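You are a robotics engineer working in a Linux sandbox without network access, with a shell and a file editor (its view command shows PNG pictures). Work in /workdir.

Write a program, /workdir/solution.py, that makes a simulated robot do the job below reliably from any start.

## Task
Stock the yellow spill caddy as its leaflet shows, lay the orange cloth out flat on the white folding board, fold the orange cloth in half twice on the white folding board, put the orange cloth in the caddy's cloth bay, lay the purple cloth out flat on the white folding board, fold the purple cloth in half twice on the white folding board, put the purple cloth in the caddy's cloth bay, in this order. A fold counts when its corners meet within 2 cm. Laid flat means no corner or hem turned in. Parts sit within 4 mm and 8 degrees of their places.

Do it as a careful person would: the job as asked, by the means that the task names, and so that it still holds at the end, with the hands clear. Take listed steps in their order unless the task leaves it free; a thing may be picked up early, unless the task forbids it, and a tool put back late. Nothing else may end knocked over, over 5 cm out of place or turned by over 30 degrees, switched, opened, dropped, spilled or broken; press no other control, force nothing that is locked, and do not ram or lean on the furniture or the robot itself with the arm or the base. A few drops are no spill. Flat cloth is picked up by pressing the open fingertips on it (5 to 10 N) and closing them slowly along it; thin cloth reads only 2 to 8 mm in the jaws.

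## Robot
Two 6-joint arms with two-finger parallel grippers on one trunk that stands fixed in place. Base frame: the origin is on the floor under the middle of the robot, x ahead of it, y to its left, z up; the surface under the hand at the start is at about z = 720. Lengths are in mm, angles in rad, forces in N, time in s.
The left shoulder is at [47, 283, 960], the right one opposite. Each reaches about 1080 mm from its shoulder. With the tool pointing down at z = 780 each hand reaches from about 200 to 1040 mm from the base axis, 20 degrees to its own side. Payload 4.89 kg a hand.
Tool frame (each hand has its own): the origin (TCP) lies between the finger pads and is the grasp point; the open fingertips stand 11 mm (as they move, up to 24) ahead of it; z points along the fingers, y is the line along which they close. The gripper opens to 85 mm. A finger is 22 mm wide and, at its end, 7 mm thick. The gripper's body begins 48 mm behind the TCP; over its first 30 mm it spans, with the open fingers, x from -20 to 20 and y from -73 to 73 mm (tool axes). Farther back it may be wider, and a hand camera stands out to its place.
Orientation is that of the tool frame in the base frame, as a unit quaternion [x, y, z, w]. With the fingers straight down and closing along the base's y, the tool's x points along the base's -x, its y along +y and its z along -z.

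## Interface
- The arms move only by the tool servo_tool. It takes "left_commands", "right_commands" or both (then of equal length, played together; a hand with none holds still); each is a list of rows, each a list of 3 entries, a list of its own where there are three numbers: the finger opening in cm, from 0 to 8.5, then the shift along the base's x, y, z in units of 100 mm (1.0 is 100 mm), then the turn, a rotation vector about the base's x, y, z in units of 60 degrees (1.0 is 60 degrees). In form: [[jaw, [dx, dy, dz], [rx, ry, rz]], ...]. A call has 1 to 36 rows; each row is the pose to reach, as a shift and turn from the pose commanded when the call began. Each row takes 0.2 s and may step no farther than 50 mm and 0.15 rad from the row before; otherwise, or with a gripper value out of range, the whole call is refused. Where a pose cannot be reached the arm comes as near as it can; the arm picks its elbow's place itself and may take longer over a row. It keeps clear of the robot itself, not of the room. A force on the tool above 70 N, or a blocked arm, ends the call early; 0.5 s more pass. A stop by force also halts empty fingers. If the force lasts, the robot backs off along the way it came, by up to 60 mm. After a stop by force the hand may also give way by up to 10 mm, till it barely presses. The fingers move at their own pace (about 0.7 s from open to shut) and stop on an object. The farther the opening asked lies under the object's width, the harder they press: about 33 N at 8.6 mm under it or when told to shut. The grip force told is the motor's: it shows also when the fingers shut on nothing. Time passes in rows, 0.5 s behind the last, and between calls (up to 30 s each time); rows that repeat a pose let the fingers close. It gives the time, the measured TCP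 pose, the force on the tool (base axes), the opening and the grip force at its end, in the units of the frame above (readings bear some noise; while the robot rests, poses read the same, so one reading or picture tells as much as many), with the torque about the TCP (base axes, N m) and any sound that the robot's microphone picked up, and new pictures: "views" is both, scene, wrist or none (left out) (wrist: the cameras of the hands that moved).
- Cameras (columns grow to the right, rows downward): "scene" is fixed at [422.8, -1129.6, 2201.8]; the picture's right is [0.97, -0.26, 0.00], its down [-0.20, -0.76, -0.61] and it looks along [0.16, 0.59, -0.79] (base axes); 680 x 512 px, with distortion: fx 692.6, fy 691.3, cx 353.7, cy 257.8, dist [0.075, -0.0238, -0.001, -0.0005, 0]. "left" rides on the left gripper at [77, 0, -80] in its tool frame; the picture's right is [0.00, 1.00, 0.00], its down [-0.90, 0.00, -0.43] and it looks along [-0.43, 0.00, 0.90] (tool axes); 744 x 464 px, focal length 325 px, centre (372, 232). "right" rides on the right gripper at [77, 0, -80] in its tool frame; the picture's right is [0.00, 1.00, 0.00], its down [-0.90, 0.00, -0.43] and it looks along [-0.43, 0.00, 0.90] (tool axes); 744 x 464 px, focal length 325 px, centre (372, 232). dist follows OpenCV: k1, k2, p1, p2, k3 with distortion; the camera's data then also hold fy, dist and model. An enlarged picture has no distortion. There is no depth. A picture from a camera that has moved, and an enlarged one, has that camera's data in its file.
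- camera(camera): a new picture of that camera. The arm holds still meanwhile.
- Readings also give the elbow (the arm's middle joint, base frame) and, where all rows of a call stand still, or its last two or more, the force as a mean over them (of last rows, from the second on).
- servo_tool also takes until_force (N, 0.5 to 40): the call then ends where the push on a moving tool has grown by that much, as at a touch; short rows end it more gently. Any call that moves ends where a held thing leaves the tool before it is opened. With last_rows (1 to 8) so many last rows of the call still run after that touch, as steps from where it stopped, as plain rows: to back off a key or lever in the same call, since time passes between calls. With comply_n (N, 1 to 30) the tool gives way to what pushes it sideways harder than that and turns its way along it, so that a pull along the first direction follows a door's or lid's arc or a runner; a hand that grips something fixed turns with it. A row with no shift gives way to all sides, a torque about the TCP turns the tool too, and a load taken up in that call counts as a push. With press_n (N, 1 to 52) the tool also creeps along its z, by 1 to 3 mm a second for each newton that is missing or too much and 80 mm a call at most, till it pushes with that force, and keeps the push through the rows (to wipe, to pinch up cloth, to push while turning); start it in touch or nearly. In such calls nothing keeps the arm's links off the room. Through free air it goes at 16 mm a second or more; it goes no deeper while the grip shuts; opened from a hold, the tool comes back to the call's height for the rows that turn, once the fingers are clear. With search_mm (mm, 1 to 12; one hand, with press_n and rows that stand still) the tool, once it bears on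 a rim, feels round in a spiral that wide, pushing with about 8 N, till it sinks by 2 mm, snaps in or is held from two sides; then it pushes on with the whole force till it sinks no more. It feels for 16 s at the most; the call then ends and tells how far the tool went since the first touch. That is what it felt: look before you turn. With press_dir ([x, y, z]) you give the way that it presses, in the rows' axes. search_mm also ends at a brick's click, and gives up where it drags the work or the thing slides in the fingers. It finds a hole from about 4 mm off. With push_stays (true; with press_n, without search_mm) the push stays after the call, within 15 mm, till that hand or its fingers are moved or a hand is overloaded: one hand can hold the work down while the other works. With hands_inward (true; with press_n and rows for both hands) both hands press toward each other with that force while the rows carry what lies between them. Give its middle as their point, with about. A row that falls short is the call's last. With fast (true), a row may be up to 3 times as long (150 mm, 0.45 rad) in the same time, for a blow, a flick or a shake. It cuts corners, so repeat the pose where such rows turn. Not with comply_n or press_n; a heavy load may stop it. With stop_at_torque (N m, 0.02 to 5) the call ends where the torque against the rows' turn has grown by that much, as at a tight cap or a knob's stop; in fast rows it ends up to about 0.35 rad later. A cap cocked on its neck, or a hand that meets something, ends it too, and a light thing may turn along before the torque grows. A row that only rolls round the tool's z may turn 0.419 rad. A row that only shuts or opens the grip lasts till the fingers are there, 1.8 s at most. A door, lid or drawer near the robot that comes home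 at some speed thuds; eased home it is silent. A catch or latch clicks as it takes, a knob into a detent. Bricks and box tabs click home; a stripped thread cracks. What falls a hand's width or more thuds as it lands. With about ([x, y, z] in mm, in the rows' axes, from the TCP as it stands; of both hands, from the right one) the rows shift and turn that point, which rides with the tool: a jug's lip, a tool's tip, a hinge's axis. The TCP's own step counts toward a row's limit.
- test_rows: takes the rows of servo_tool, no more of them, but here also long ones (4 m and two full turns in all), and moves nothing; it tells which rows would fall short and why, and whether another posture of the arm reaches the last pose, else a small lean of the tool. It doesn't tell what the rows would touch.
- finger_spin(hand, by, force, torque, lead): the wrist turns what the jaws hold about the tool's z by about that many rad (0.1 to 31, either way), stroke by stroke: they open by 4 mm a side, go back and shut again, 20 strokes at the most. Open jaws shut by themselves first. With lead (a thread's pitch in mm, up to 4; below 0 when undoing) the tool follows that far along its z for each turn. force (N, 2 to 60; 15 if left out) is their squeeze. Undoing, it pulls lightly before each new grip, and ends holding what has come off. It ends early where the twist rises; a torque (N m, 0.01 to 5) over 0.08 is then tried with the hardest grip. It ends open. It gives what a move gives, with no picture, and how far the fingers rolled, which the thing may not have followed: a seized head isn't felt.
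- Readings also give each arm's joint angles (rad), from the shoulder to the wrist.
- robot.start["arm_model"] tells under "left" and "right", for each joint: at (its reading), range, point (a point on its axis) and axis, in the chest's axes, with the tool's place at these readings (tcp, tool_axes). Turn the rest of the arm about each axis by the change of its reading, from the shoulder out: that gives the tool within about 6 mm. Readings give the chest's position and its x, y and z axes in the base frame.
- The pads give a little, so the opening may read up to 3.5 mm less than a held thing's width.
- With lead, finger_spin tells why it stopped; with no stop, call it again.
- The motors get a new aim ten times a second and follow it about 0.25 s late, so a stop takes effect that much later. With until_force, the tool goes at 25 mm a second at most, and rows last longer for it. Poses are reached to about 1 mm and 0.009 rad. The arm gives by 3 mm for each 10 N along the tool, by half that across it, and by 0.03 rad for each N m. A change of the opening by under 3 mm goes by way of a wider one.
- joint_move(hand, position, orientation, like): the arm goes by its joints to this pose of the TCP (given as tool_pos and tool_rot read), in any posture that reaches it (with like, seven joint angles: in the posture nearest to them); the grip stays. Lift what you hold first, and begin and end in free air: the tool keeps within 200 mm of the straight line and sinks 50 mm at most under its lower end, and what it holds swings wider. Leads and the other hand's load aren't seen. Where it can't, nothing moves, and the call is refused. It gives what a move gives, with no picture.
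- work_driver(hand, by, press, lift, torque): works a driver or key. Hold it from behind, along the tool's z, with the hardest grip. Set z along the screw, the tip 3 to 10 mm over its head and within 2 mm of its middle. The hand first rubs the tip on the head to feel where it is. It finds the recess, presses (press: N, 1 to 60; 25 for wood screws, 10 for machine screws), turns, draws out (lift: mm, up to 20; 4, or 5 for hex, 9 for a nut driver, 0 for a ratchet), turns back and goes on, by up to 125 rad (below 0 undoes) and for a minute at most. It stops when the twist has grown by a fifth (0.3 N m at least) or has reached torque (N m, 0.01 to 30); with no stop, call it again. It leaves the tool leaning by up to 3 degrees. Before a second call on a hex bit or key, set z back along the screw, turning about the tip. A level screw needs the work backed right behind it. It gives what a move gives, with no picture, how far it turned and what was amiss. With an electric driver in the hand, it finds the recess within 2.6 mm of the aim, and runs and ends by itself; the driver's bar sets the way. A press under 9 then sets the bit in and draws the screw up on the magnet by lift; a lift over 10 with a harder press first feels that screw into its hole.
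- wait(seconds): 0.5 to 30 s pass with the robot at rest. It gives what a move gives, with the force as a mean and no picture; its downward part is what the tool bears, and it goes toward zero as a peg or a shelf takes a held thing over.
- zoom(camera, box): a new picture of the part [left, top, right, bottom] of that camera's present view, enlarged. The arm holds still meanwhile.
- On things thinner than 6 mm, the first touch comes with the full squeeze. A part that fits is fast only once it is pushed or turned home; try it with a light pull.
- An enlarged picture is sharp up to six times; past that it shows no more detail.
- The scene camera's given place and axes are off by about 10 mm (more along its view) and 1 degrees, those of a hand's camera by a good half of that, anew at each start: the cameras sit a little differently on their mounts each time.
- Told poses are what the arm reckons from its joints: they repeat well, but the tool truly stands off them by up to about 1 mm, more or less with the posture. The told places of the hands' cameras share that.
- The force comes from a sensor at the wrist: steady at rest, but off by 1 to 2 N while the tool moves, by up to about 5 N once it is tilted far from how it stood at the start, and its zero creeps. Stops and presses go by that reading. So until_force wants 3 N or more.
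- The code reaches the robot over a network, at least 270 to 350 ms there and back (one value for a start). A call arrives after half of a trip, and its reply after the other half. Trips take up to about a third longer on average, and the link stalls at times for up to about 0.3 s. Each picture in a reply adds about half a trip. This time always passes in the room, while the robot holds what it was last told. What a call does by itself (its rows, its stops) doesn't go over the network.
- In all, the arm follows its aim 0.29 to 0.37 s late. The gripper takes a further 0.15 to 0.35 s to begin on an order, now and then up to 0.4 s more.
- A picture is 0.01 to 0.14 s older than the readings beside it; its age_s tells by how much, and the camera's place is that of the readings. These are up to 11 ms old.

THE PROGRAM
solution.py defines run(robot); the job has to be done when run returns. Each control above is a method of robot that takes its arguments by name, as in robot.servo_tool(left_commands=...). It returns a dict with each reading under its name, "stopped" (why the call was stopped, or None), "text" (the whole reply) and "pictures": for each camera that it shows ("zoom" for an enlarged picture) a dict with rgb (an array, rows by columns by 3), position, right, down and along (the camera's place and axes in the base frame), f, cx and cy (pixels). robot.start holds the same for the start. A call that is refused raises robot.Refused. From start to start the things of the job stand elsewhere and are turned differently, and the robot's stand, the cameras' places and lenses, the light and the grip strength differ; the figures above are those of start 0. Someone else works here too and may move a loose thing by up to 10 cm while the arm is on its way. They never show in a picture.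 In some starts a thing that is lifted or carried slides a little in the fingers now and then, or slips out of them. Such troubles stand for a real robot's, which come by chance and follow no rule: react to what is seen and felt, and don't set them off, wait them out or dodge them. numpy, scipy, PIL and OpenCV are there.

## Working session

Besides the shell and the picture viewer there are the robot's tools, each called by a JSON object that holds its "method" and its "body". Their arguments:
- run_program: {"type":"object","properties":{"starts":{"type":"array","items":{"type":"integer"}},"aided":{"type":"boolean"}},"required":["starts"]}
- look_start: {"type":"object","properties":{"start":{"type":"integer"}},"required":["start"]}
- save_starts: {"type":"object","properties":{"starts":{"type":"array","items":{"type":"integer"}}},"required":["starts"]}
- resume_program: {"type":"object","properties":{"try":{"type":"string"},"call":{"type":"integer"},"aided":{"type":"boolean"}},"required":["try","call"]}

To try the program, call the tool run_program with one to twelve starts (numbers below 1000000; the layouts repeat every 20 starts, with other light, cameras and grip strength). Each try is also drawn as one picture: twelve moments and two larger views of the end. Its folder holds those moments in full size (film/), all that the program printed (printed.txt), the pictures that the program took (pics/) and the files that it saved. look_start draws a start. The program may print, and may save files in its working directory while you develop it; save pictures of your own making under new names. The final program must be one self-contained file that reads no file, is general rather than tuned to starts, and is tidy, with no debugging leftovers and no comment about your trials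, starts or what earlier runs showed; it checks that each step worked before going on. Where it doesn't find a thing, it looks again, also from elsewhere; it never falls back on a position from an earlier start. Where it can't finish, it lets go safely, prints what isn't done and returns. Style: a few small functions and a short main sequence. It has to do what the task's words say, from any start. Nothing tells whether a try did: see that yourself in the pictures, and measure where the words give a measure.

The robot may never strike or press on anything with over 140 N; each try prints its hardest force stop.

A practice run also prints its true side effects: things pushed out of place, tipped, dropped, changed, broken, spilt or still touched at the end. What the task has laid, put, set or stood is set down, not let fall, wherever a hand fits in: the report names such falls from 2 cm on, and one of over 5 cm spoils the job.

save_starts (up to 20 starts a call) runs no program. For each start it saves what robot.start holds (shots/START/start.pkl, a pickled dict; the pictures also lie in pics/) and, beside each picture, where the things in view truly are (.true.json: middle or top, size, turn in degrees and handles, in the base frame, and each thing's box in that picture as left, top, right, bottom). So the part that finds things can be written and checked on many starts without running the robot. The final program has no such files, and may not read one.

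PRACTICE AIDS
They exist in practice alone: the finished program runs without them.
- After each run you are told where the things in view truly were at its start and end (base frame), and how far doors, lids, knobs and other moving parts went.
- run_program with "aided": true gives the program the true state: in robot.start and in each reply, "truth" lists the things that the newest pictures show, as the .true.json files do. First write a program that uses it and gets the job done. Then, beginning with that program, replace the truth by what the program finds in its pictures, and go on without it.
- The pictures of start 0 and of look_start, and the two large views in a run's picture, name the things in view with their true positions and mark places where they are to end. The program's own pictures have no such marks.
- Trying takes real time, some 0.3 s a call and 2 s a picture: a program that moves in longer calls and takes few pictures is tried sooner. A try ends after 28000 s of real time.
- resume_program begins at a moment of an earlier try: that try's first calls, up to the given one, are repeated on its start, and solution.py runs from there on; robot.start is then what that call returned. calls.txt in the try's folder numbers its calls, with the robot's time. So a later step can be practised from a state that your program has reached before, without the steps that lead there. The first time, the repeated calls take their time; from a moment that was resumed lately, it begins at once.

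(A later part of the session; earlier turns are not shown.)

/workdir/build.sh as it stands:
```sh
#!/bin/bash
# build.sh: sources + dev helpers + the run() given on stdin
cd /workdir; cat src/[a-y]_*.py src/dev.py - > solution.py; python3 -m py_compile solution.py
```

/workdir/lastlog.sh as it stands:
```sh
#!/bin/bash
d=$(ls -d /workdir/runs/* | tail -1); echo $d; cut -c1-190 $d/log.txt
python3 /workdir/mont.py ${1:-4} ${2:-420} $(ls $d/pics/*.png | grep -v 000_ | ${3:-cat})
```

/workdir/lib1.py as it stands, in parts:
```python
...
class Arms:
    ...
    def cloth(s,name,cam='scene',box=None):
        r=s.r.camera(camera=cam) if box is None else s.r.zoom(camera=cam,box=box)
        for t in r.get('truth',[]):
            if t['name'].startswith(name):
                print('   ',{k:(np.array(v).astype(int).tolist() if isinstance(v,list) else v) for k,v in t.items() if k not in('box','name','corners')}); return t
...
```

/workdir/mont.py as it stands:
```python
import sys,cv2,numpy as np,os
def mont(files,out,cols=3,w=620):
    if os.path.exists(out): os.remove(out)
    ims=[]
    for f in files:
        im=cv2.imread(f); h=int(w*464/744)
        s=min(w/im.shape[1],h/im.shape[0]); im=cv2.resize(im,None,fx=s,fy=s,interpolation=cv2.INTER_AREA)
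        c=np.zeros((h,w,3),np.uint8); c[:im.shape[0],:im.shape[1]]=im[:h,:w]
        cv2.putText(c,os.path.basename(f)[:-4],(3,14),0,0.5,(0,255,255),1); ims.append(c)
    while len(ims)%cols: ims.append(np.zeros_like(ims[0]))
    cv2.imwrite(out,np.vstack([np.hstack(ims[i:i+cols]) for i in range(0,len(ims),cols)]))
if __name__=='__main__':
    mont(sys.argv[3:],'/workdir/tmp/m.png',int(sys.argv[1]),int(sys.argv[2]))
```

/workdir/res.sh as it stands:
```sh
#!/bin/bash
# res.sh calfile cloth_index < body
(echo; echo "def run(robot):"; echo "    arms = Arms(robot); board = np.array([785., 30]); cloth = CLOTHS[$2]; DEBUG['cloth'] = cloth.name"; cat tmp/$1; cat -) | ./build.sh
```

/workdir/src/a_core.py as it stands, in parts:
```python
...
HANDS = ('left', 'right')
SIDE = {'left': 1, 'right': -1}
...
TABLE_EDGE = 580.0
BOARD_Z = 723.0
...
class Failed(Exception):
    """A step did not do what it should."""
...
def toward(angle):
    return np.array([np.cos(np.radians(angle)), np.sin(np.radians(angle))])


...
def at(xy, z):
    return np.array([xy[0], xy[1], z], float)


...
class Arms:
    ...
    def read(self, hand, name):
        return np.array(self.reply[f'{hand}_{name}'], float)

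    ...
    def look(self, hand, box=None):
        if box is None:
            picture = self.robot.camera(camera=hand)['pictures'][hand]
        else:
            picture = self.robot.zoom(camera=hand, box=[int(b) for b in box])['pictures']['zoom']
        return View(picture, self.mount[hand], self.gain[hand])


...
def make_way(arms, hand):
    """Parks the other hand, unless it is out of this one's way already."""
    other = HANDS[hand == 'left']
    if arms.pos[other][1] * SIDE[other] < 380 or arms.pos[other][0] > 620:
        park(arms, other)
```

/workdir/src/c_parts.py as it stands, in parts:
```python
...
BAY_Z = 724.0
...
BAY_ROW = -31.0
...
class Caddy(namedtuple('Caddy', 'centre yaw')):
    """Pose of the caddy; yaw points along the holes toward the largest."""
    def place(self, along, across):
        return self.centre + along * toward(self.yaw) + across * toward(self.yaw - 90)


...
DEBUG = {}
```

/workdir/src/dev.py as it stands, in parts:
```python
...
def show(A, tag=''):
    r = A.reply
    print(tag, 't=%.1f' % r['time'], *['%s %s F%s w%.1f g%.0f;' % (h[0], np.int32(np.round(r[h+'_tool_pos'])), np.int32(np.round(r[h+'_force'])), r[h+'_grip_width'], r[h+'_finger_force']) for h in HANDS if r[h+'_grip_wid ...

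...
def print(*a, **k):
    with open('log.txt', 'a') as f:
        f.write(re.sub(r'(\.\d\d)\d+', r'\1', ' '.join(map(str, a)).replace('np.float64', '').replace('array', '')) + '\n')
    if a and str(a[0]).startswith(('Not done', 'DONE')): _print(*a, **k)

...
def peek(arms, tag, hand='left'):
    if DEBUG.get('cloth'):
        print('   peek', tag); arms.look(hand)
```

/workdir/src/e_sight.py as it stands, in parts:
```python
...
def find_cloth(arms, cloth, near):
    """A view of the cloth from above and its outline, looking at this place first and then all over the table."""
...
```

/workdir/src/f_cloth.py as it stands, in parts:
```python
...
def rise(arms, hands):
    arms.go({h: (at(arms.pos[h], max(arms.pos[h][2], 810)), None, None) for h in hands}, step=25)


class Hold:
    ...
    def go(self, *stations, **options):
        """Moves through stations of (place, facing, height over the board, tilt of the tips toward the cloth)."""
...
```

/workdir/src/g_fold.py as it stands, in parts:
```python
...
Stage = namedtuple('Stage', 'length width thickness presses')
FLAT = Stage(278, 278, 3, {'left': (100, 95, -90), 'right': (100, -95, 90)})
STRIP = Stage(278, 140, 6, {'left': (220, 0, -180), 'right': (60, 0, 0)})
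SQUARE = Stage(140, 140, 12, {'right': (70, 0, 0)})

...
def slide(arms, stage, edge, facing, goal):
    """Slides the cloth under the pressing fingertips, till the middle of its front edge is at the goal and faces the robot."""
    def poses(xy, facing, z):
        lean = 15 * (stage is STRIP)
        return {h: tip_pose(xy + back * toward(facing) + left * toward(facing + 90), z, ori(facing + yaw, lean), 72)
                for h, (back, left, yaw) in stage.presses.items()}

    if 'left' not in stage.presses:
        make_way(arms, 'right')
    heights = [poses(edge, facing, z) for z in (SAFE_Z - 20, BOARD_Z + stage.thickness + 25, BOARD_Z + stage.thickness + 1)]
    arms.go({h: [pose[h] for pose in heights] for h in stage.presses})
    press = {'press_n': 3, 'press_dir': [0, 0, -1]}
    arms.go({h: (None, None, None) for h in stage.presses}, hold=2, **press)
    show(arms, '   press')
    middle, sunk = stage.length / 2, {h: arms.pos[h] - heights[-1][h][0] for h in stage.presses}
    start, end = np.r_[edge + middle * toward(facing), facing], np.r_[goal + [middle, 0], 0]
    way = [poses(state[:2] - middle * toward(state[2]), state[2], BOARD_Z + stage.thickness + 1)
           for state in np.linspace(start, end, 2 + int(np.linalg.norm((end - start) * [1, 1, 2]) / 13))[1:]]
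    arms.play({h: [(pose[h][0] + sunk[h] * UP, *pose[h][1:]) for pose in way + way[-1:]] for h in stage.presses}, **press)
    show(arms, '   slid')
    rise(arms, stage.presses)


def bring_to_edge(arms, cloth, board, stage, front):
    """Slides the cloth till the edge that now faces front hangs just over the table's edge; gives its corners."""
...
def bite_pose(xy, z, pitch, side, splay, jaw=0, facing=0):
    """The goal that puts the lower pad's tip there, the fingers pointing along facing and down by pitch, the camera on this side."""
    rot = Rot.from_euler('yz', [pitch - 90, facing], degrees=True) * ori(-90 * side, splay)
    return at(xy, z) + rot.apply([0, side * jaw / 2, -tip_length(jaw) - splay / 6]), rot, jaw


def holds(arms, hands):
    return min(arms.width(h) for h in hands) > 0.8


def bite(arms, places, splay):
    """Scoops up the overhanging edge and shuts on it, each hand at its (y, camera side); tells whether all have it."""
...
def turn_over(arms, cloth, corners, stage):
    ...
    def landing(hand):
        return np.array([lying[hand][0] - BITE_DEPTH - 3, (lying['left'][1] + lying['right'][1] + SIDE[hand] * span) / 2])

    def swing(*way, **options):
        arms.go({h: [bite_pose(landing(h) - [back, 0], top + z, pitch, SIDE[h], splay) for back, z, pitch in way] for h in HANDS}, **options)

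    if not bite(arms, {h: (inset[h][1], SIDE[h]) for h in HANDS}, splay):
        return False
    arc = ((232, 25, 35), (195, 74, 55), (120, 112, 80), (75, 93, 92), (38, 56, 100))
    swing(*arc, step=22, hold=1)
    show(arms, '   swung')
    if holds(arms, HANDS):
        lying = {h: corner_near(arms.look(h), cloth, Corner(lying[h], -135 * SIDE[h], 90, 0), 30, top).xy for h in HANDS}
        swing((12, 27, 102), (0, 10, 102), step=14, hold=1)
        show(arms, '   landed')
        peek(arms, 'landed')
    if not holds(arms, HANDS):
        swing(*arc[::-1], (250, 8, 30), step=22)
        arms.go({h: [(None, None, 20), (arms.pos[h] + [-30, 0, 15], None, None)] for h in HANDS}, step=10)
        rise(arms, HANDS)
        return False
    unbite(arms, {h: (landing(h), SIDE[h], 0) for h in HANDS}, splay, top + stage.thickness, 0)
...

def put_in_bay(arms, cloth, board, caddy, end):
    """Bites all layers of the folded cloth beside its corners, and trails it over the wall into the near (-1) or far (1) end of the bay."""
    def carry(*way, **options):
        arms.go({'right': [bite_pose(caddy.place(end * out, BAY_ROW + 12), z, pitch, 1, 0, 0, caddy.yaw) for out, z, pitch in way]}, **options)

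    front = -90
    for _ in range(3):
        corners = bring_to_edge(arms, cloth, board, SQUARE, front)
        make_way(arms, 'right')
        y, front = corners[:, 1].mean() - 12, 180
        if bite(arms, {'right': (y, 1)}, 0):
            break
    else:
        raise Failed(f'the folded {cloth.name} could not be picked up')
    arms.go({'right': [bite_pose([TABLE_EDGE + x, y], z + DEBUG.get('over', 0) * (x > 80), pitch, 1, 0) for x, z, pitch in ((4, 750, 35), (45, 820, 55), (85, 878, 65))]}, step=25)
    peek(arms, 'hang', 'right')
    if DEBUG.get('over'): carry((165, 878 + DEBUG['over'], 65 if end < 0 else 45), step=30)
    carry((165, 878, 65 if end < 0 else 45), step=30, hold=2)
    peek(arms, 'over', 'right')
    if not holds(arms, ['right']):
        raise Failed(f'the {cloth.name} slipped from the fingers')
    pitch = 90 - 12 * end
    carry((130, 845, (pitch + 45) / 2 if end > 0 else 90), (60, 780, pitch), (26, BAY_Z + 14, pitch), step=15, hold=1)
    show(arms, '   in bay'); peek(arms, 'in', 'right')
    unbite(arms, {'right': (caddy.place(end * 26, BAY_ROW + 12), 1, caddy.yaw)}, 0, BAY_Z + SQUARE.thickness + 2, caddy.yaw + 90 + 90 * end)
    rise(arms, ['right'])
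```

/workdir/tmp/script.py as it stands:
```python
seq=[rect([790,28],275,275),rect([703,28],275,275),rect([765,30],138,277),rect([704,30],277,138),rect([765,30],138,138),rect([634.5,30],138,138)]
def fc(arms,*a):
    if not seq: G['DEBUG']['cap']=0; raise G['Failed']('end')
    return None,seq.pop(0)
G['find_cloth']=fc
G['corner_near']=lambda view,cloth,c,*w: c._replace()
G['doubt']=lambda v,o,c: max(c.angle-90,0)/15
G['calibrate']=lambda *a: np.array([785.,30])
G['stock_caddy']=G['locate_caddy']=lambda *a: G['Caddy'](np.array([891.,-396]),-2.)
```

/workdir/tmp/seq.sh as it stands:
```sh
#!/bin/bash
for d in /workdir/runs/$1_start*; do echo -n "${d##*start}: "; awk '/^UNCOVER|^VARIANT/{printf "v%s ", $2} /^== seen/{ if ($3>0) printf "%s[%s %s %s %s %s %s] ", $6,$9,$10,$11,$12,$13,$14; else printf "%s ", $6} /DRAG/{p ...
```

View /workdir/tmp/m.png

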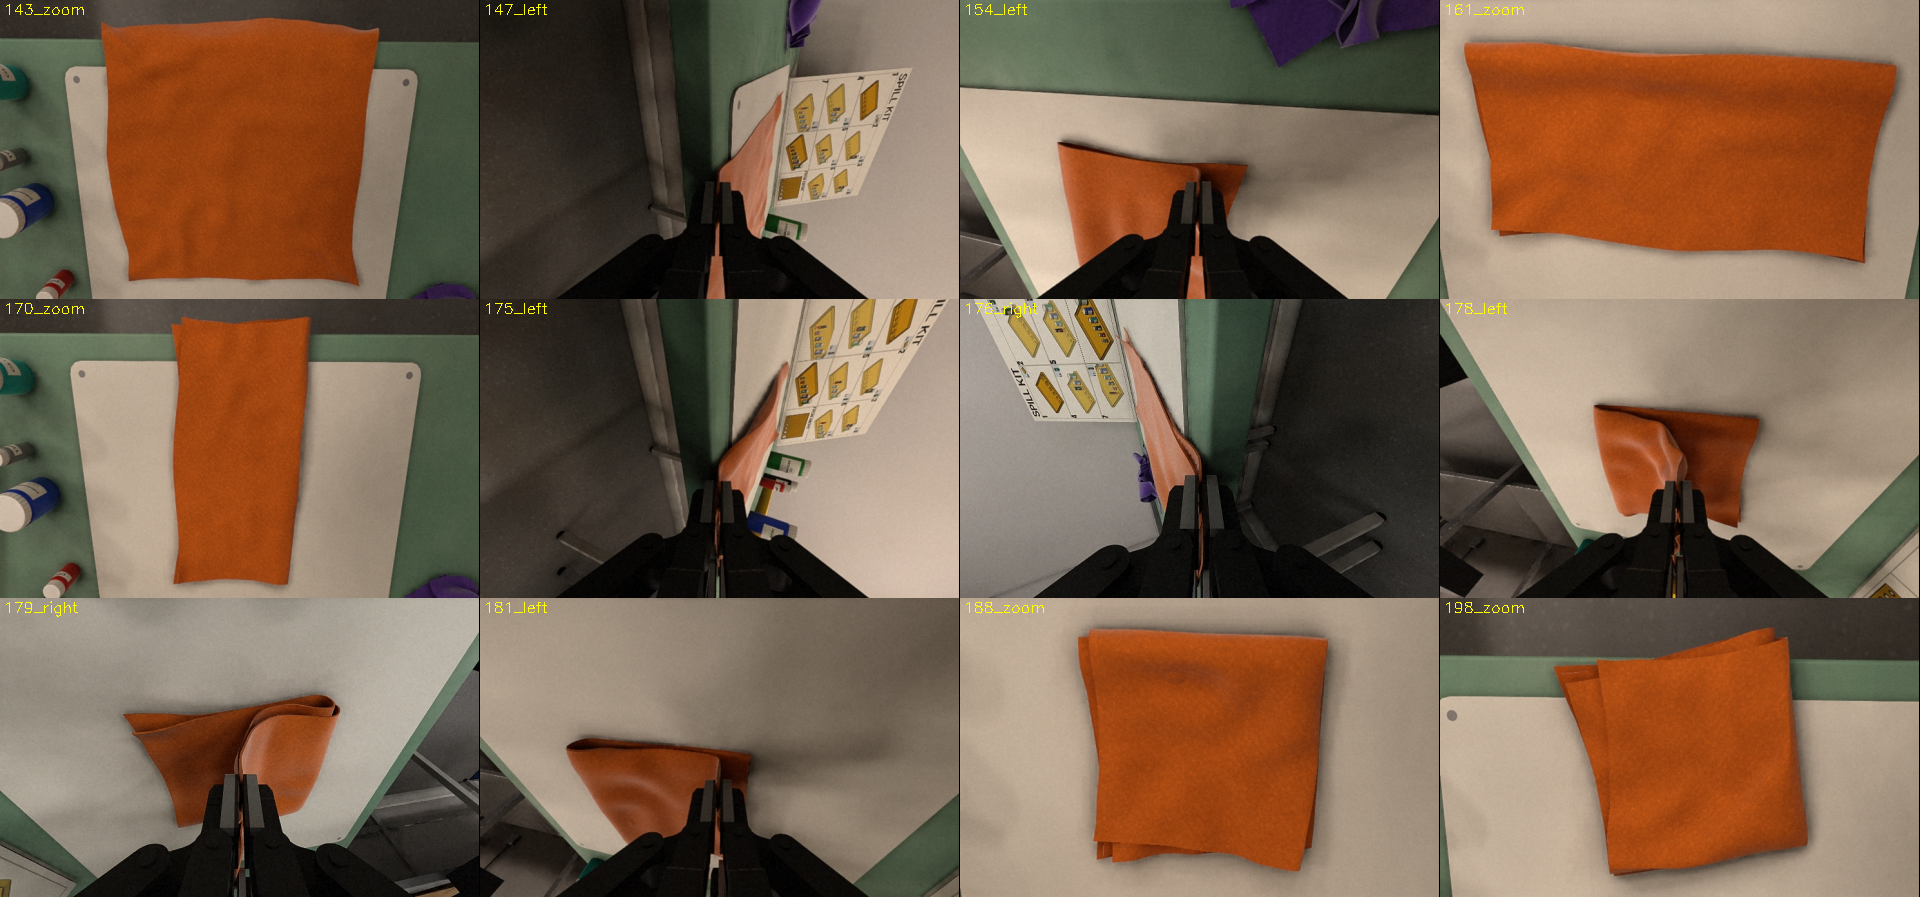

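```bash
cd /workdir && sed -n '178,190p' runs/065_start0/calls.txt | cut -c1-150; python3 - <<'E'
p='src/g_fold.py'; s=open(p).read()
s=s.replace("FLAT = Stage(278, 278, 3,","FLAT = Stage(278, 278, 2,").replace("STRIP = Stage(278, 140, 6,","STRIP = Stage(278, 140, 4,").replace("SQUARE = Stage(140, 140, 12,","SQUARE = Stage(140, 140, 7,")
s=s.replace("BOARD_Z + stage.thickness + 25, BOARD_Z + stage.thickness + 1)]","BOARD_Z + 35, BOARD_Z + stage.thickness)]")
s=s.replace("state[2], BOARD_Z + stage.thickness + 1)","state[2], BOARD_Z + stage.thickness)")
s=s.replace("for h in stage.presses}, hold=2, **press)","for h in stage.presses}, hold=4, **press)")
i=s.index("def put_in_bay")
s=s[:i]+'''def put_in_bay(arms, cloth, board, caddy, end):
    """Bites the folded cloth at its fold, and trails it over the wall into the near (-1) or far (1) end of the bay."""
    def carry(*way, **options):
        arms.go({'right': [bite_pose(caddy.place(end * out, BAY_ROW), z, pitch, 1, 0, 0, caddy.yaw) for out, z, pitch in way]}, **options)

    for _ in range(3):
        y = bring_to_edge(arms, cloth, board, SQUARE, 180)[:, 1].mean()
        make_way(arms, 'right')
        if bite(arms, {'right': (y, 1)}, 0):
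            break
    else:
        raise Failed(f'the folded {cloth.name} could not be picked up')
    arms.go({'right': [bite_pose([TABLE_EDGE + x, y], z + DEBUG.get('over', 0) * (x > 80), pitch, 1, 0) for x, z, pitch in ((4, 750, 35), (45, 820, 55), (85, 878, 65))]}, step=25)
    peek(arms, 'hang', 'right')
    if DEBUG.get('over'): carry((175, 878 + DEBUG['over'], 65 if end < 0 else 45), step=30)
    carry((175, 878, 65 if end < 0 else 45), step=30, hold=2)
    peek(arms, 'over', 'right')
    if not holds(arms, ['right']):
        raise Failed(f'the {cloth.name} slipped from the fingers')
    pitch = 90 - 12 * end
    carry((130, 845, (pitch + 45) / 2 if end > 0 else 90), step=15)
    peek(arms, 'wall', 'right')
    carry((60, 780, pitch), step=15)
    peek(arms, 'down', 'right')
    carry((26, BAY_Z + 14, pitch), step=15, hold=1)
    show(arms, '   in bay'); peek(arms, 'in', 'right')
    arms.go({'right': (None, None, 24)}, hold=3)
    arms.go({'right': (arms.pos['right'] + at(-12 * end * toward(caddy.yaw), 12), None, None)}, step=8)
    rise(arms, ['right'])
'''
open(p,'w').write(s)
E
cat > tmp/t2.txt <<'E'
    try:
        DEBUG['over'] = 85
        put_in_bay(arms, cloth, board, Caddy(np.array([798., -406]), -12.), 1)
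        find_cloth(arms, cloth, [850, -380])
    except (Failed, robot.Refused) as e:
        print('FAILED', e, arms.reply['text'])
E
./res.sh cal0.txt 0 < tmp/t2.txt; sed -i 's/^seq=\[/seq=[/' tmp/script.py; python3 smoke.py
```

```text
178 381.8 s servo_tool
179 385.2 s servo_tool
180 385.6 s camera
181 386.3 s zoom
182 390.0 s servo_tool
183 394.0 s servo_tool
184 395.6 s servo_tool
185 397.4 s servo_tool
186 399.0 s servo_tool
187 403.0 s servo_tool
188 406.4 s servo_tool
189 406.8 s camera
190 407.5 s zoom
smoke ok 0 []
```

```bash
cd /workdir && sed -n '100,160p' runs/065_start0/calls.txt | cut -c1-150 | paste - - - 
```

```text
100 189.9 s camera	101 195.8 s servo_tool	102 201.0 s servo_tool
103 201.3 s camera	104 202.0 s zoom	105 203.6 s servo_tool
106 204.0 s camera	107 204.7 s zoom	108 209.4 s servo_tool
109 211.0 s servo_tool	110 213.8 s servo_tool	111 215.4 s servo_tool
112 219.6 s servo_tool	113 223.5 s servo_tool	114 223.9 s camera
115 224.6 s zoom	116 230.7 s servo_tool	117 234.9 s servo_tool
118 235.2 s camera	119 235.7 s camera	120 240.5 s servo_tool
121 240.9 s camera	122 241.4 s camera	123 244.1 s servo_tool
124 244.4 s camera	125 246.8 s servo_tool	126 249.9 s servo_tool
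127 253.9 s servo_tool	128 257.6 s servo_tool	129 258.0 s camera
130 258.7 s zoom	131 263.6 s servo_tool	132 265.2 s servo_tool
133 269.4 s servo_tool	134 271.0 s servo_tool	135 274.8 s servo_tool
136 281.2 s servo_tool	137 281.6 s camera	138 282.3 s zoom
139 288.3 s servo_tool	140 292.6 s servo_tool	141 294.4 s servo_tool
142 294.7 s camera	143 295.2 s camera	144 300.2 s servo_tool
145 300.5 s camera	146 301.1 s camera	147 303.9 s servo_tool
148 304.3 s camera	149 306.8 s servo_tool	150 309.8 s servo_tool
151 314.0 s servo_tool	152 318.0 s servo_tool	153 318.4 s camera
154 319.1 s zoom	155 322.7 s servo_tool	156 327.4 s servo_tool
157 329.0 s servo_tool	158 334.1 s servo_tool	159 335.7 s servo_tool
160 339.5 s servo_tool		
```

{"method": "resume_program", "body": {"try": "065_start0", "call": 152, "aided": true}}

```text
start 0: the program ran to its end; ended at 409 s after 42 calls; force stops 0; side effects: none; picture: runs/066_start0/film.png
truly, at the start (base frame, mm): spill caddy middle [798.0, -406.0, 735.0], turned -102.0 degrees; granule shaker middle [936.0, -196.0, 772.0], turned -97.0 degrees; degreaser bottle middle [741.0, -199.0, 767.0], turned -84.0 degrees; glove tube middle [620.0, -204.0, 762.0], turned -105.0 degrees; waste bag tube middle [879.0, -211.0, 762.0], turned -90.0 degrees; test strip tube middle [834.0, -180.0, 755.0], turned -93.0 degrees; bag tie tube middle [692.0, -209.0, 757.0], turned -108.0 degrees; orange cloth middle [704.0, 321.0, 736.0], its own corners [[745.0, 402.0, 721.0], [621.0, 398.0, 721.0], [648.0, 230.0, 724.0], [787.0, 245.0, 747.0]], 34% lying open; white folding board top [785.0, 30.0, 723.0], turned -90.0 degrees; caddy's cloth bay top [805.0, -376.0, 724.0], turned -102.0 degrees; purple cloth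 middle [919.0, 318.0, 733.0], its own corners [[958.0, 425.0, 732.0], [866.0, 414.0, 721.0], [864.0, 229.0, 721.0], [1009.0, 255.0, 721.0]], 34% lying open
truly, at the end (base frame, mm): spill caddy middle [798.0, -406.0, 735.0], turned -102.0 degrees; granule shaker middle [936.0, -196.0, 772.0], turned -97.0 degrees; degreaser bottle middle [741.0, -199.0, 767.0], turned -84.0 degrees; glove tube middle [620.0, -204.0, 762.0], turned -105.0 degrees; waste bag tube middle [879.0, -211.0, 762.0], turned -90.0 degrees; test strip tube middle [834.0, -180.0, 755.0], turned -93.0 degrees; bag tie tube middle [692.0, -209.0, 757.0], turned -108.0 degrees; orange cloth middle [876.0, -390.0, 728.0], its own corners [[926.0, -480.0, 728.0], [925.0, -472.0, 733.0], [933.0, -461.0, 735.0], [920.0, -468.0, 734.0]], 28% lying open; white folding board top [785.0, 30.0, 723.0], turned -90.0 degrees; caddy's cloth bay top [805.0, -376.0, 724.0], turned -102.0 degrees; purple cloth middle [919.0, 318.0, 733.0], its own corners [[958.0, 425.0, 732.0], [866.0, 414.0, 721.0], [864.0, 229.0, 721.0], [1009.0, 255.0, 721.0]], 34% lying open
```

```bash
cd /workdir && ./lastlog.sh 4 480
```

```text
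/workdir/runs/066_start0
      true [[865, -56, 726], [860, -50, 730], [862, -44, 737], [849, -56, 733]] open 0.27 top 745.0 d [ 9 17 17  9 13 18]
   rectangle? [138.2 130.9 144.8 143.6] 10.5 0.96
== seen 7 orange open 0.27 top 745.0 [ 9  9 13 17 17 18]
   front [724.6 -51.  726.   79.9]
   press t=330.4 r [795  14 743] F[ 0 -1  3] w72.4 g0; 
   slid t=334.2 r [636  30 743] F[1 0 3] w72.9 g0; 
      true [[706, -40, 726], [701, -34, 730], [702, -28, 737], [690, -40, 733]] open 0.27 top 745.0 d [ 9 17 17  9 13 17]
   rectangle? [139.7 134.8 142.6 143.5] 7.3 0.96
== seen 7 orange open 0.27 top 745.0 [ 9  9 13 17 17 17]
   front [564.4 -35.6 561.3  99.2]
   press t=354.0 r [634  33 742] F[-1 -1  4] w72.9 g1; 
   slid t=355.4 r [635  31 742] F[-1  0  4] w72.9 g0; 
      true [[705, -43, 726], [700, -38, 730], [702, -32, 737], [689, -43, 733]] open 0.27 top 745.0 d [ 8 16 17  9 12 17]
   rectangle? [139.5 134.1 142.4 143.4] 7.5 0.96
== seen 7 orange open 0.27 top 745.0 [ 8  9 12 16 17 17]
   front [563.9 -35.  564.4  99.2]
   bitten t=379.1 r [556  28 734] F[ 0 -2  5] w4.1 g33; 
   peek bitten
      true [[702, -43, 726], [697, -37, 731], [698, -31, 738], [685, -43, 733]] open 0.27 top 746.0 d [ 9 17 18  9 14 18]
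   peek hang
      true [[678, -46, 838], [686, -36, 841], [688, -23, 838], [688, -36, 852]] open 0.08 top 979.0 d [13 25 20 13 11 19]
   peek over
      true [[982, -486, 753], [990, -479, 759], [993, -467, 757], [992, -479, 771]] open 0.09 top 891.0 d [12 22 22 13 12 18]
   peek wall
      true [[962, -483, 742], [974, -481, 743], [981, -468, 738], [971, -478, 750]] open 0.15 top 861.0 d [12 25 13 16  8 19]
   peek down
      true [[934, -484, 729], [937, -478, 733], [945, -466, 734], [932, -473, 734]] open 0.21 top 798.0 d [ 8 22 12 14  7 15]
   in bay t=398.1 r [ 825 -380  762] F[ 1 -1  2] w3.5 g33; 
   peek in
      true [[926, -480, 729], [925, -472, 733], [933, -460, 735], [920, -468, 734]] open 0.24 top 760.0 d [ 9 22 14 15  6 15]
      true [[926, -480, 728], [925, -472, 733], [933, -461, 735], [920, -468, 734]] open 0.28 top 742.0 d [ 9 21 15 14  6 15]
```

View /workdir/tmp/m.png

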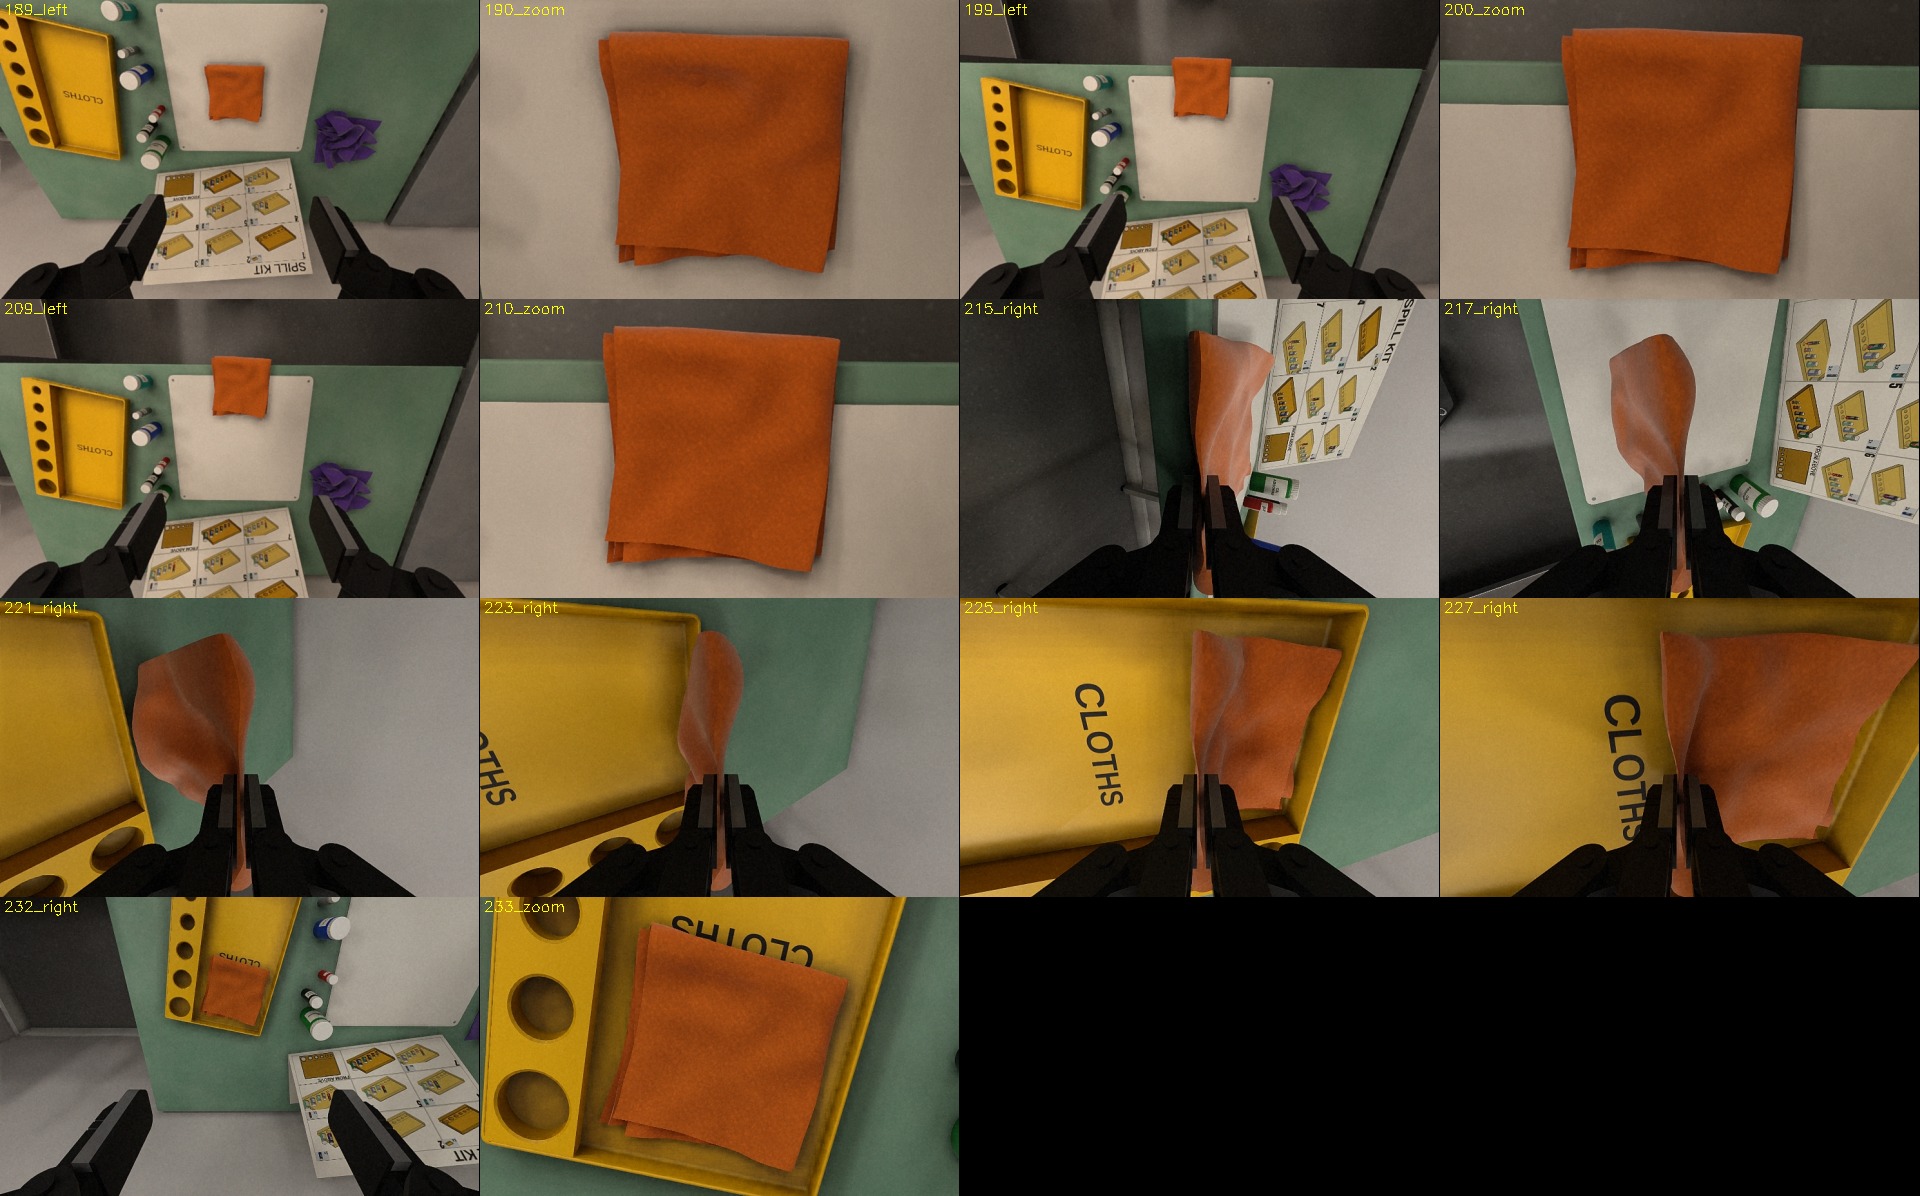

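```bash
cd /workdir && cat > tmp/t3.txt <<'E'
    def corners():
        arms.look('left'); return np.array(DEBUG['true']['own_corners'])
    try:
        c = bring_to_edge(arms, cloth, board, FLAT, 180)
        ys = {'left': c[3, 1] - 19, 'right': c[0, 1] + 19}
        bite(arms, {h: (ys[h], SIDE[h]) for h in HANDS}, 0)
        for arc in (((232, 25, 35), (195, 76, 55), (112, 138, 82), (62, 112, 94), (25, 68, 100), (4, 32, 102), (0, 10, 102)),
                    ((232, 25, 35), (195, 76, 55), (108, 146, 82), (52, 92, 94), (22, 56, 100), (2, 30, 102), (0, 10, 102)),
                    ((232, 25, 35), (195, 76, 55), (120, 130, 82), (66, 120, 94), (26, 85, 100), (2, 42, 102), (0, 10, 102))):
            t = corners(); print('--- arc')
            span = ys['left'] - ys['right']
            land = {'left': np.array([t[0, 0] - 17, (t[0, 1] + t[3, 1] + span) / 2]), 'right': np.array([t[3, 0] - 17, (t[0, 1] + t[3, 1] - span) / 2])}
            def swing(*way, **options):
                arms.go({h: [bite_pose(land[h] - [back, 0], 725 + z, pitch, SIDE[h], 0) for back, z, pitch in way] for h in HANDS}, **options)
            swing(*arc[:3], step=22); corners()
            for w in arc[3:]:
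                print(w); swing(w, step=18); corners()
            swing(*arc[::-1], step=25)
            arms.go({h: bite_pose([577, ys[h]], 728, 25, SIDE[h], 0) for h in HANDS}, step=15)
    except (Failed, robot.Refused) as e:
        print('FAILED', e, arms.reply['text'])
E
./res.sh cal0.txt 0 < tmp/t3.txt
```

```text
(no output)
```

{"method": "resume_program", "body": {"try": "044_start0", "call": 104, "aided": true}}

```text
start 0: the program ran to its end; ended at 295 s after 54 calls; force stops 0; side effects: sk orange is still touched; picture: runs/067_start0/film.png
truly, at the start (base frame, mm): spill caddy middle [798.0, -406.0, 735.0], turned -102.0 degrees; granule shaker middle [936.0, -196.0, 772.0], turned -97.0 degrees; degreaser bottle middle [741.0, -199.0, 767.0], turned -84.0 degrees; glove tube middle [620.0, -204.0, 762.0], turned -105.0 degrees; waste bag tube middle [879.0, -211.0, 762.0], turned -90.0 degrees; test strip tube middle [834.0, -180.0, 755.0], turned -93.0 degrees; bag tie tube middle [692.0, -209.0, 757.0], turned -108.0 degrees; orange cloth middle [704.0, 321.0, 736.0], its own corners [[745.0, 402.0, 721.0], [621.0, 398.0, 721.0], [648.0, 230.0, 724.0], [787.0, 245.0, 747.0]], 34% lying open; white folding board top [785.0, 30.0, 723.0], turned -90.0 degrees; caddy's cloth bay top [805.0, -376.0, 724.0], turned -102.0 degrees; purple cloth middle [919.0, 318.0, 733.0], its own corners [[958.0, 425.0, 732.0], [866.0, 414.0, 721.0], [864.0, 229.0, 721.0], [1009.0, 255.0, 721.0]], 34% lying open
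truly, at the end (base frame, mm): spill caddy middle [798.0, -406.0, 735.0], turned -102.0 degrees; granule shaker middle [936.0, -196.0, 772.0], turned -97.0 degrees; degreaser bottle middle [741.0, -199.0, 767.0], turned -84.0 degrees; glove tube middle [620.0, -204.0, 762.0], turned -105.0 degrees; waste bag tube middle [879.0, -211.0, 762.0], turned -90.0 degrees; test strip tube middle [834.0, -180.0, 755.0], turned -93.0 degrees; bag tie tube middle [692.0, -209.0, 757.0], turned -108.0 degrees; orange cloth middle [698.0, 33.0, 725.0], its own corners [[839.0, 182.0, 729.0], [563.0, 163.0, 735.0], [567.0, -109.0, 733.0], [838.0, -97.0, 724.0]], 98% lying open; white folding board top [785.0, 30.0, 723.0], turned -90.0 degrees; caddy's cloth bay top [805.0, -376.0, 724.0], turned -102.0 degrees; purple cloth middle [919.0, 318.0, 733.0], its own corners [[958.0, 425.0, 732.0], [866.0, 414.0, 721.0], [864.0, 229.0, 721.0], [1009.0, 255.0, 721.0]], 34% lying open
```

```bash
cd /workdir; ./lastlog.sh 6 320 | sed 's/open.*//'
```

```text
/workdir/runs/067_start0
      true [[928, 171, 732], [653, 161, 726], [658, -116, 729], [930, -106, 724]] 
   rectangle? [266.5 275.6 272.8 276.7] 13.8 0.93
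== seen 2 orange 
   front [ 659.6 -113.6  655.5  161.8]
   press t=211.3 l [757 120 739] F[0 0 4] w72.4 g1; r [759 -69 740] F[ 0 -1  3] w72.1 g0; 
   slid t=214.2 l [665 125 739] F[1 0 3] w72.4 g1; r [666 -66 740] F[1 0 3] w72.4 g1; 
      true [[838, 173, 730], [568, 167, 708], [565, -109, 716], [836, -104, 724]] 
   rectangle? [261.4 275.3 263.3 271.6] 11.7 0.91
== seen 2 orange 
   front [ 565.2 -107.8  564.1  167.4]
   bitten t=235.3 l [556 149 734] F[-1 -1  3] w1.9 g33; r [555 -89 733] F[-1 -2  2] w1.6 g33; 
   peek bitten
      true [[838, 173, 730], [563, 165, 731], [565, -110, 729], [836, -104, 724]] 
   peek bitten
--- arc
      true [[843, 172, 733], [706, 168, 880], [705, -104, 876], [835, -104, 725]] 
(62, 112, 94)
      true [[844, 172, 733], [761, 169, 853], [758, -105, 849], [834, -103, 725]] 
(25, 68, 100)
      true [[844, 172, 733], [800, 169, 809], [797, -104, 805], [835, -103, 725]] 
(4, 32, 102)
      true [[845, 170, 730], [820, 169, 774], [817, -105, 770], [835, -104, 724]] 
(0, 10, 102)
      true [[843, 175, 724], [825, 170, 753], [822, -104, 749], [834, -104, 727]] 
      true [[837, 179, 727], [563, 164, 735], [565, -109, 733], [835, -103, 724]] 
--- arc
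      true [[845, 176, 731], [709, 172, 886], [708, -101, 883], [834, -102, 725]] 
(52, 92, 94)
      true [[845, 176, 731], [769, 172, 833], [767, -100, 829], [834, -102, 725]] 
(22, 56, 100)
      true [[845, 176, 731], [801, 172, 796], [798, -101, 793], [834, -102, 724]] 
(2, 30, 102)
      true [[845, 176, 730], [822, 172, 770], [819, -101, 767], [834, -102, 725]] 
(0, 10, 102)
      true [[844, 177, 726], [824, 173, 750], [820, -101, 748], [835, -101, 724]] 
      true [[837, 180, 727], [564, 164, 735], [566, -109, 733], [836, -101, 724]] 
--- arc
      true [[844, 178, 730], [698, 174, 870], [698, -99, 866], [834, -100, 724]] 
(66, 120, 94)
      true [[845, 178, 730], [756, 173, 861], [754, -99, 856], [834, -100, 724]] 
(26, 85, 100)
      true [[845, 178, 730], [797, 173, 825], [795, -98, 822], [834, -100, 724]] 
(2, 42, 102)
      true [[845, 178, 729], [822, 173, 782], [820, -99, 778], [834, -100, 724]] 
(0, 10, 102)
      true [[850, 172, 730], [823, 173, 751], [822, -99, 747], [836, -94, 724]] 
```

```bash
cd /workdir && python3 - <<'E'
p='src/g_fold.py'; s=open(p).read()
s=s.replace("arc = ((232, 25, 35), (195, 74, 55), (120, 112, 80), (75, 93, 92), (38, 56, 100))","arc = ((232, 25, 35), (195, 76, 55), (110, 142, 82), (55, 100, 94), (26, 62, 100))")
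s=s.replace("swing((12, 27, 102), (0, 10, 102)","swing((3, 31, 102), (0, 10, 102)")
open(p,'w').write(s)
E
tmp/seq.sh 057; cat tmp/zooms.py; cat tmp/data.py
```

```text
33: v0 0.34 fe 0.56 near 0.71 far 0.97 far 0.96 far 0.96 far 0.97 far 0.97 FOLD 
34: v0 0.34 fe 0.58 far 0.93 near 0.94 near 0.98 near 0.97 near 0.98 near 0.96 near 
35: v1 0.34 fe ! 0.39 near 0.49 far 0.48 D 0.29 D 0.48 SW 0.5 near 0.69 far 
36: v1 0.34 fe ! 0.38 near 0.48 far 0.49 D 0.24 near 0.42 near 0.42 D 0.24 near 
37: v0 0.34 fe 0.59 far 0.49 D 0.41 SW 0.47 near 0.46 D 0.53 SW 0.52 near 
38: v0 0.34 fe 0.57 far 0.46 D 0.37 SW 0.45 near 0.47 D 0.25 D 0.24 D 
39: v1 0.34 fe ! 0.39 near 0.59 far 0.99 ! 0.93[247 263 265 272 351 387] far 0.99 FOLD 0.52[22 26 252 262 267 278] D 0.35 D 
40: v0 0.34 fe 0.6 fe 0.62 far 0.49 D 0.35 D 0.37 D 0.31 D 0.37 SW ! 
41: v0 0.34 fe 0.57 D 0.41 SW 0.48 near 0.61 near 0.61 D 0.41 SW 0.66 near 
42: v0 0.34 fe 0.55 near 0.68 near 0.73 near 0.77 D 0.32 SW 0.34 ! 0.32 near 0.46 near 
43: v0 0.34 fe 0.58 far 0.99 ! 0.51[15 21 266 268 280 282] FOLD 0.28[13 13 19 117 118 128] D 0.34 D ! 0.33 D 0.35 SW 
44: v1 0.34 fe 0.67 far 1.0 FOLD 0.52[9 14 272 275 276 280] ! 0.52[9 14 272 275 276 280] ! 0.52[9 14 272 275 276 280] ! 0.52[9 14 272 275 276 280] ! 0.52[9 14 272 275 276 280] ! 0.52[9 14 272 275 276 280] ! 0.52[9 14 272 275 276 280] ! 0.52[9 14 272 275 276 280] ! 0.52[9 14 272 275 276 280] ! 0.52[9 14 272 275 276 280] ! 0.52[9 14 272 275 276 280] ! 0.52[9 14 272 275 276 280] ! 
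import sys,glob,os,cv2,numpy as np
run,n,w=sys.argv[1],int(sys.argv[2]),int(sys.argv[3]); first=int(sys.argv[4]); rows=[]
for s in sys.argv[5:]:
    fs=sorted(glob.glob(f'/workdir/runs/{run}_start{s}/pics/*zoom.png'))[first:first+n]
    ims=[cv2.resize(cv2.imread(f),(w,w*464//744),interpolation=cv2.INTER_AREA) for f in fs]
    for im,f in zip(ims,fs): cv2.putText(im,s+':'+os.path.basename(f)[:3],(2,12),0,0.4,(0,255,255),1)
    ims+=[np.zeros((w*464//744,w,3),np.uint8)]*(n-len(ims)); rows.append(np.hstack(ims))
cv2.imwrite('/workdir/tmp/m.png',np.vstack(rows))
"""dataset of (view, true corners) for each find_cloth zoom in a run"""
import re,glob,json,os,numpy as np,cv2
G={}
exec(''.join(open(f).read() for f in sorted(glob.glob('/workdir/src/[a-y]_*.py')) if not f.endswith('dev.py')),G)
G['print']=lambda *a,**k:None
def nums(s): return np.array([float(x) for x in re.findall(r'-?\d+\.?\d*(?:e-?\d+)?',s.replace('float32',''))])
def load(d):
    L=open(d+'/log.txt').read().split('\n')
    cal=[l for l in L if l.startswith('CAL')]
    if not cal: return []
    v=nums(cal[0]); mount={'left':v[2:8],'right':v[8:14]}; gain={'left':v[14:17],'right':v[17:20]}
    zs=sorted(glob.glob(d+'/pics/*zoom.png'),key=lambda f:int(os.path.basename(f).split('_')[0])); out=[]; tr=None; seen=[]
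    for l in L:
        if l.strip().startswith('true'): tr=(np.array(json.loads(l[l.index('[['):l.index(']]')+2])),float(l.split('open')[1].split()[0]))
        if l.startswith('== seen'): seen.append((tr,l))
    for f,(tr,l) in zip(zs,seen):
        p=json.load(open(f[:-4]+'.json')); p['rgb']=cv2.imread(f)[...,::-1].copy()
        n=int(os.path.basename(f).split('_')[0]); h='left' if glob.glob(d+'/pics/%03d_left.png'%(n-1)) else 'right'
        out.append(dict(f=f,view=G['View'](p,mount[h],gain[h]),true=tr[0],open=tr[1],cloth=G['CLOTHS']['purple' in l],tag=l))
    return out
```

```bash
cd /workdir && python3 tmp/zooms.py 057 7 280 0 33 34 35 37 38 39 40 41 42 43
```

```text
(no output)
```

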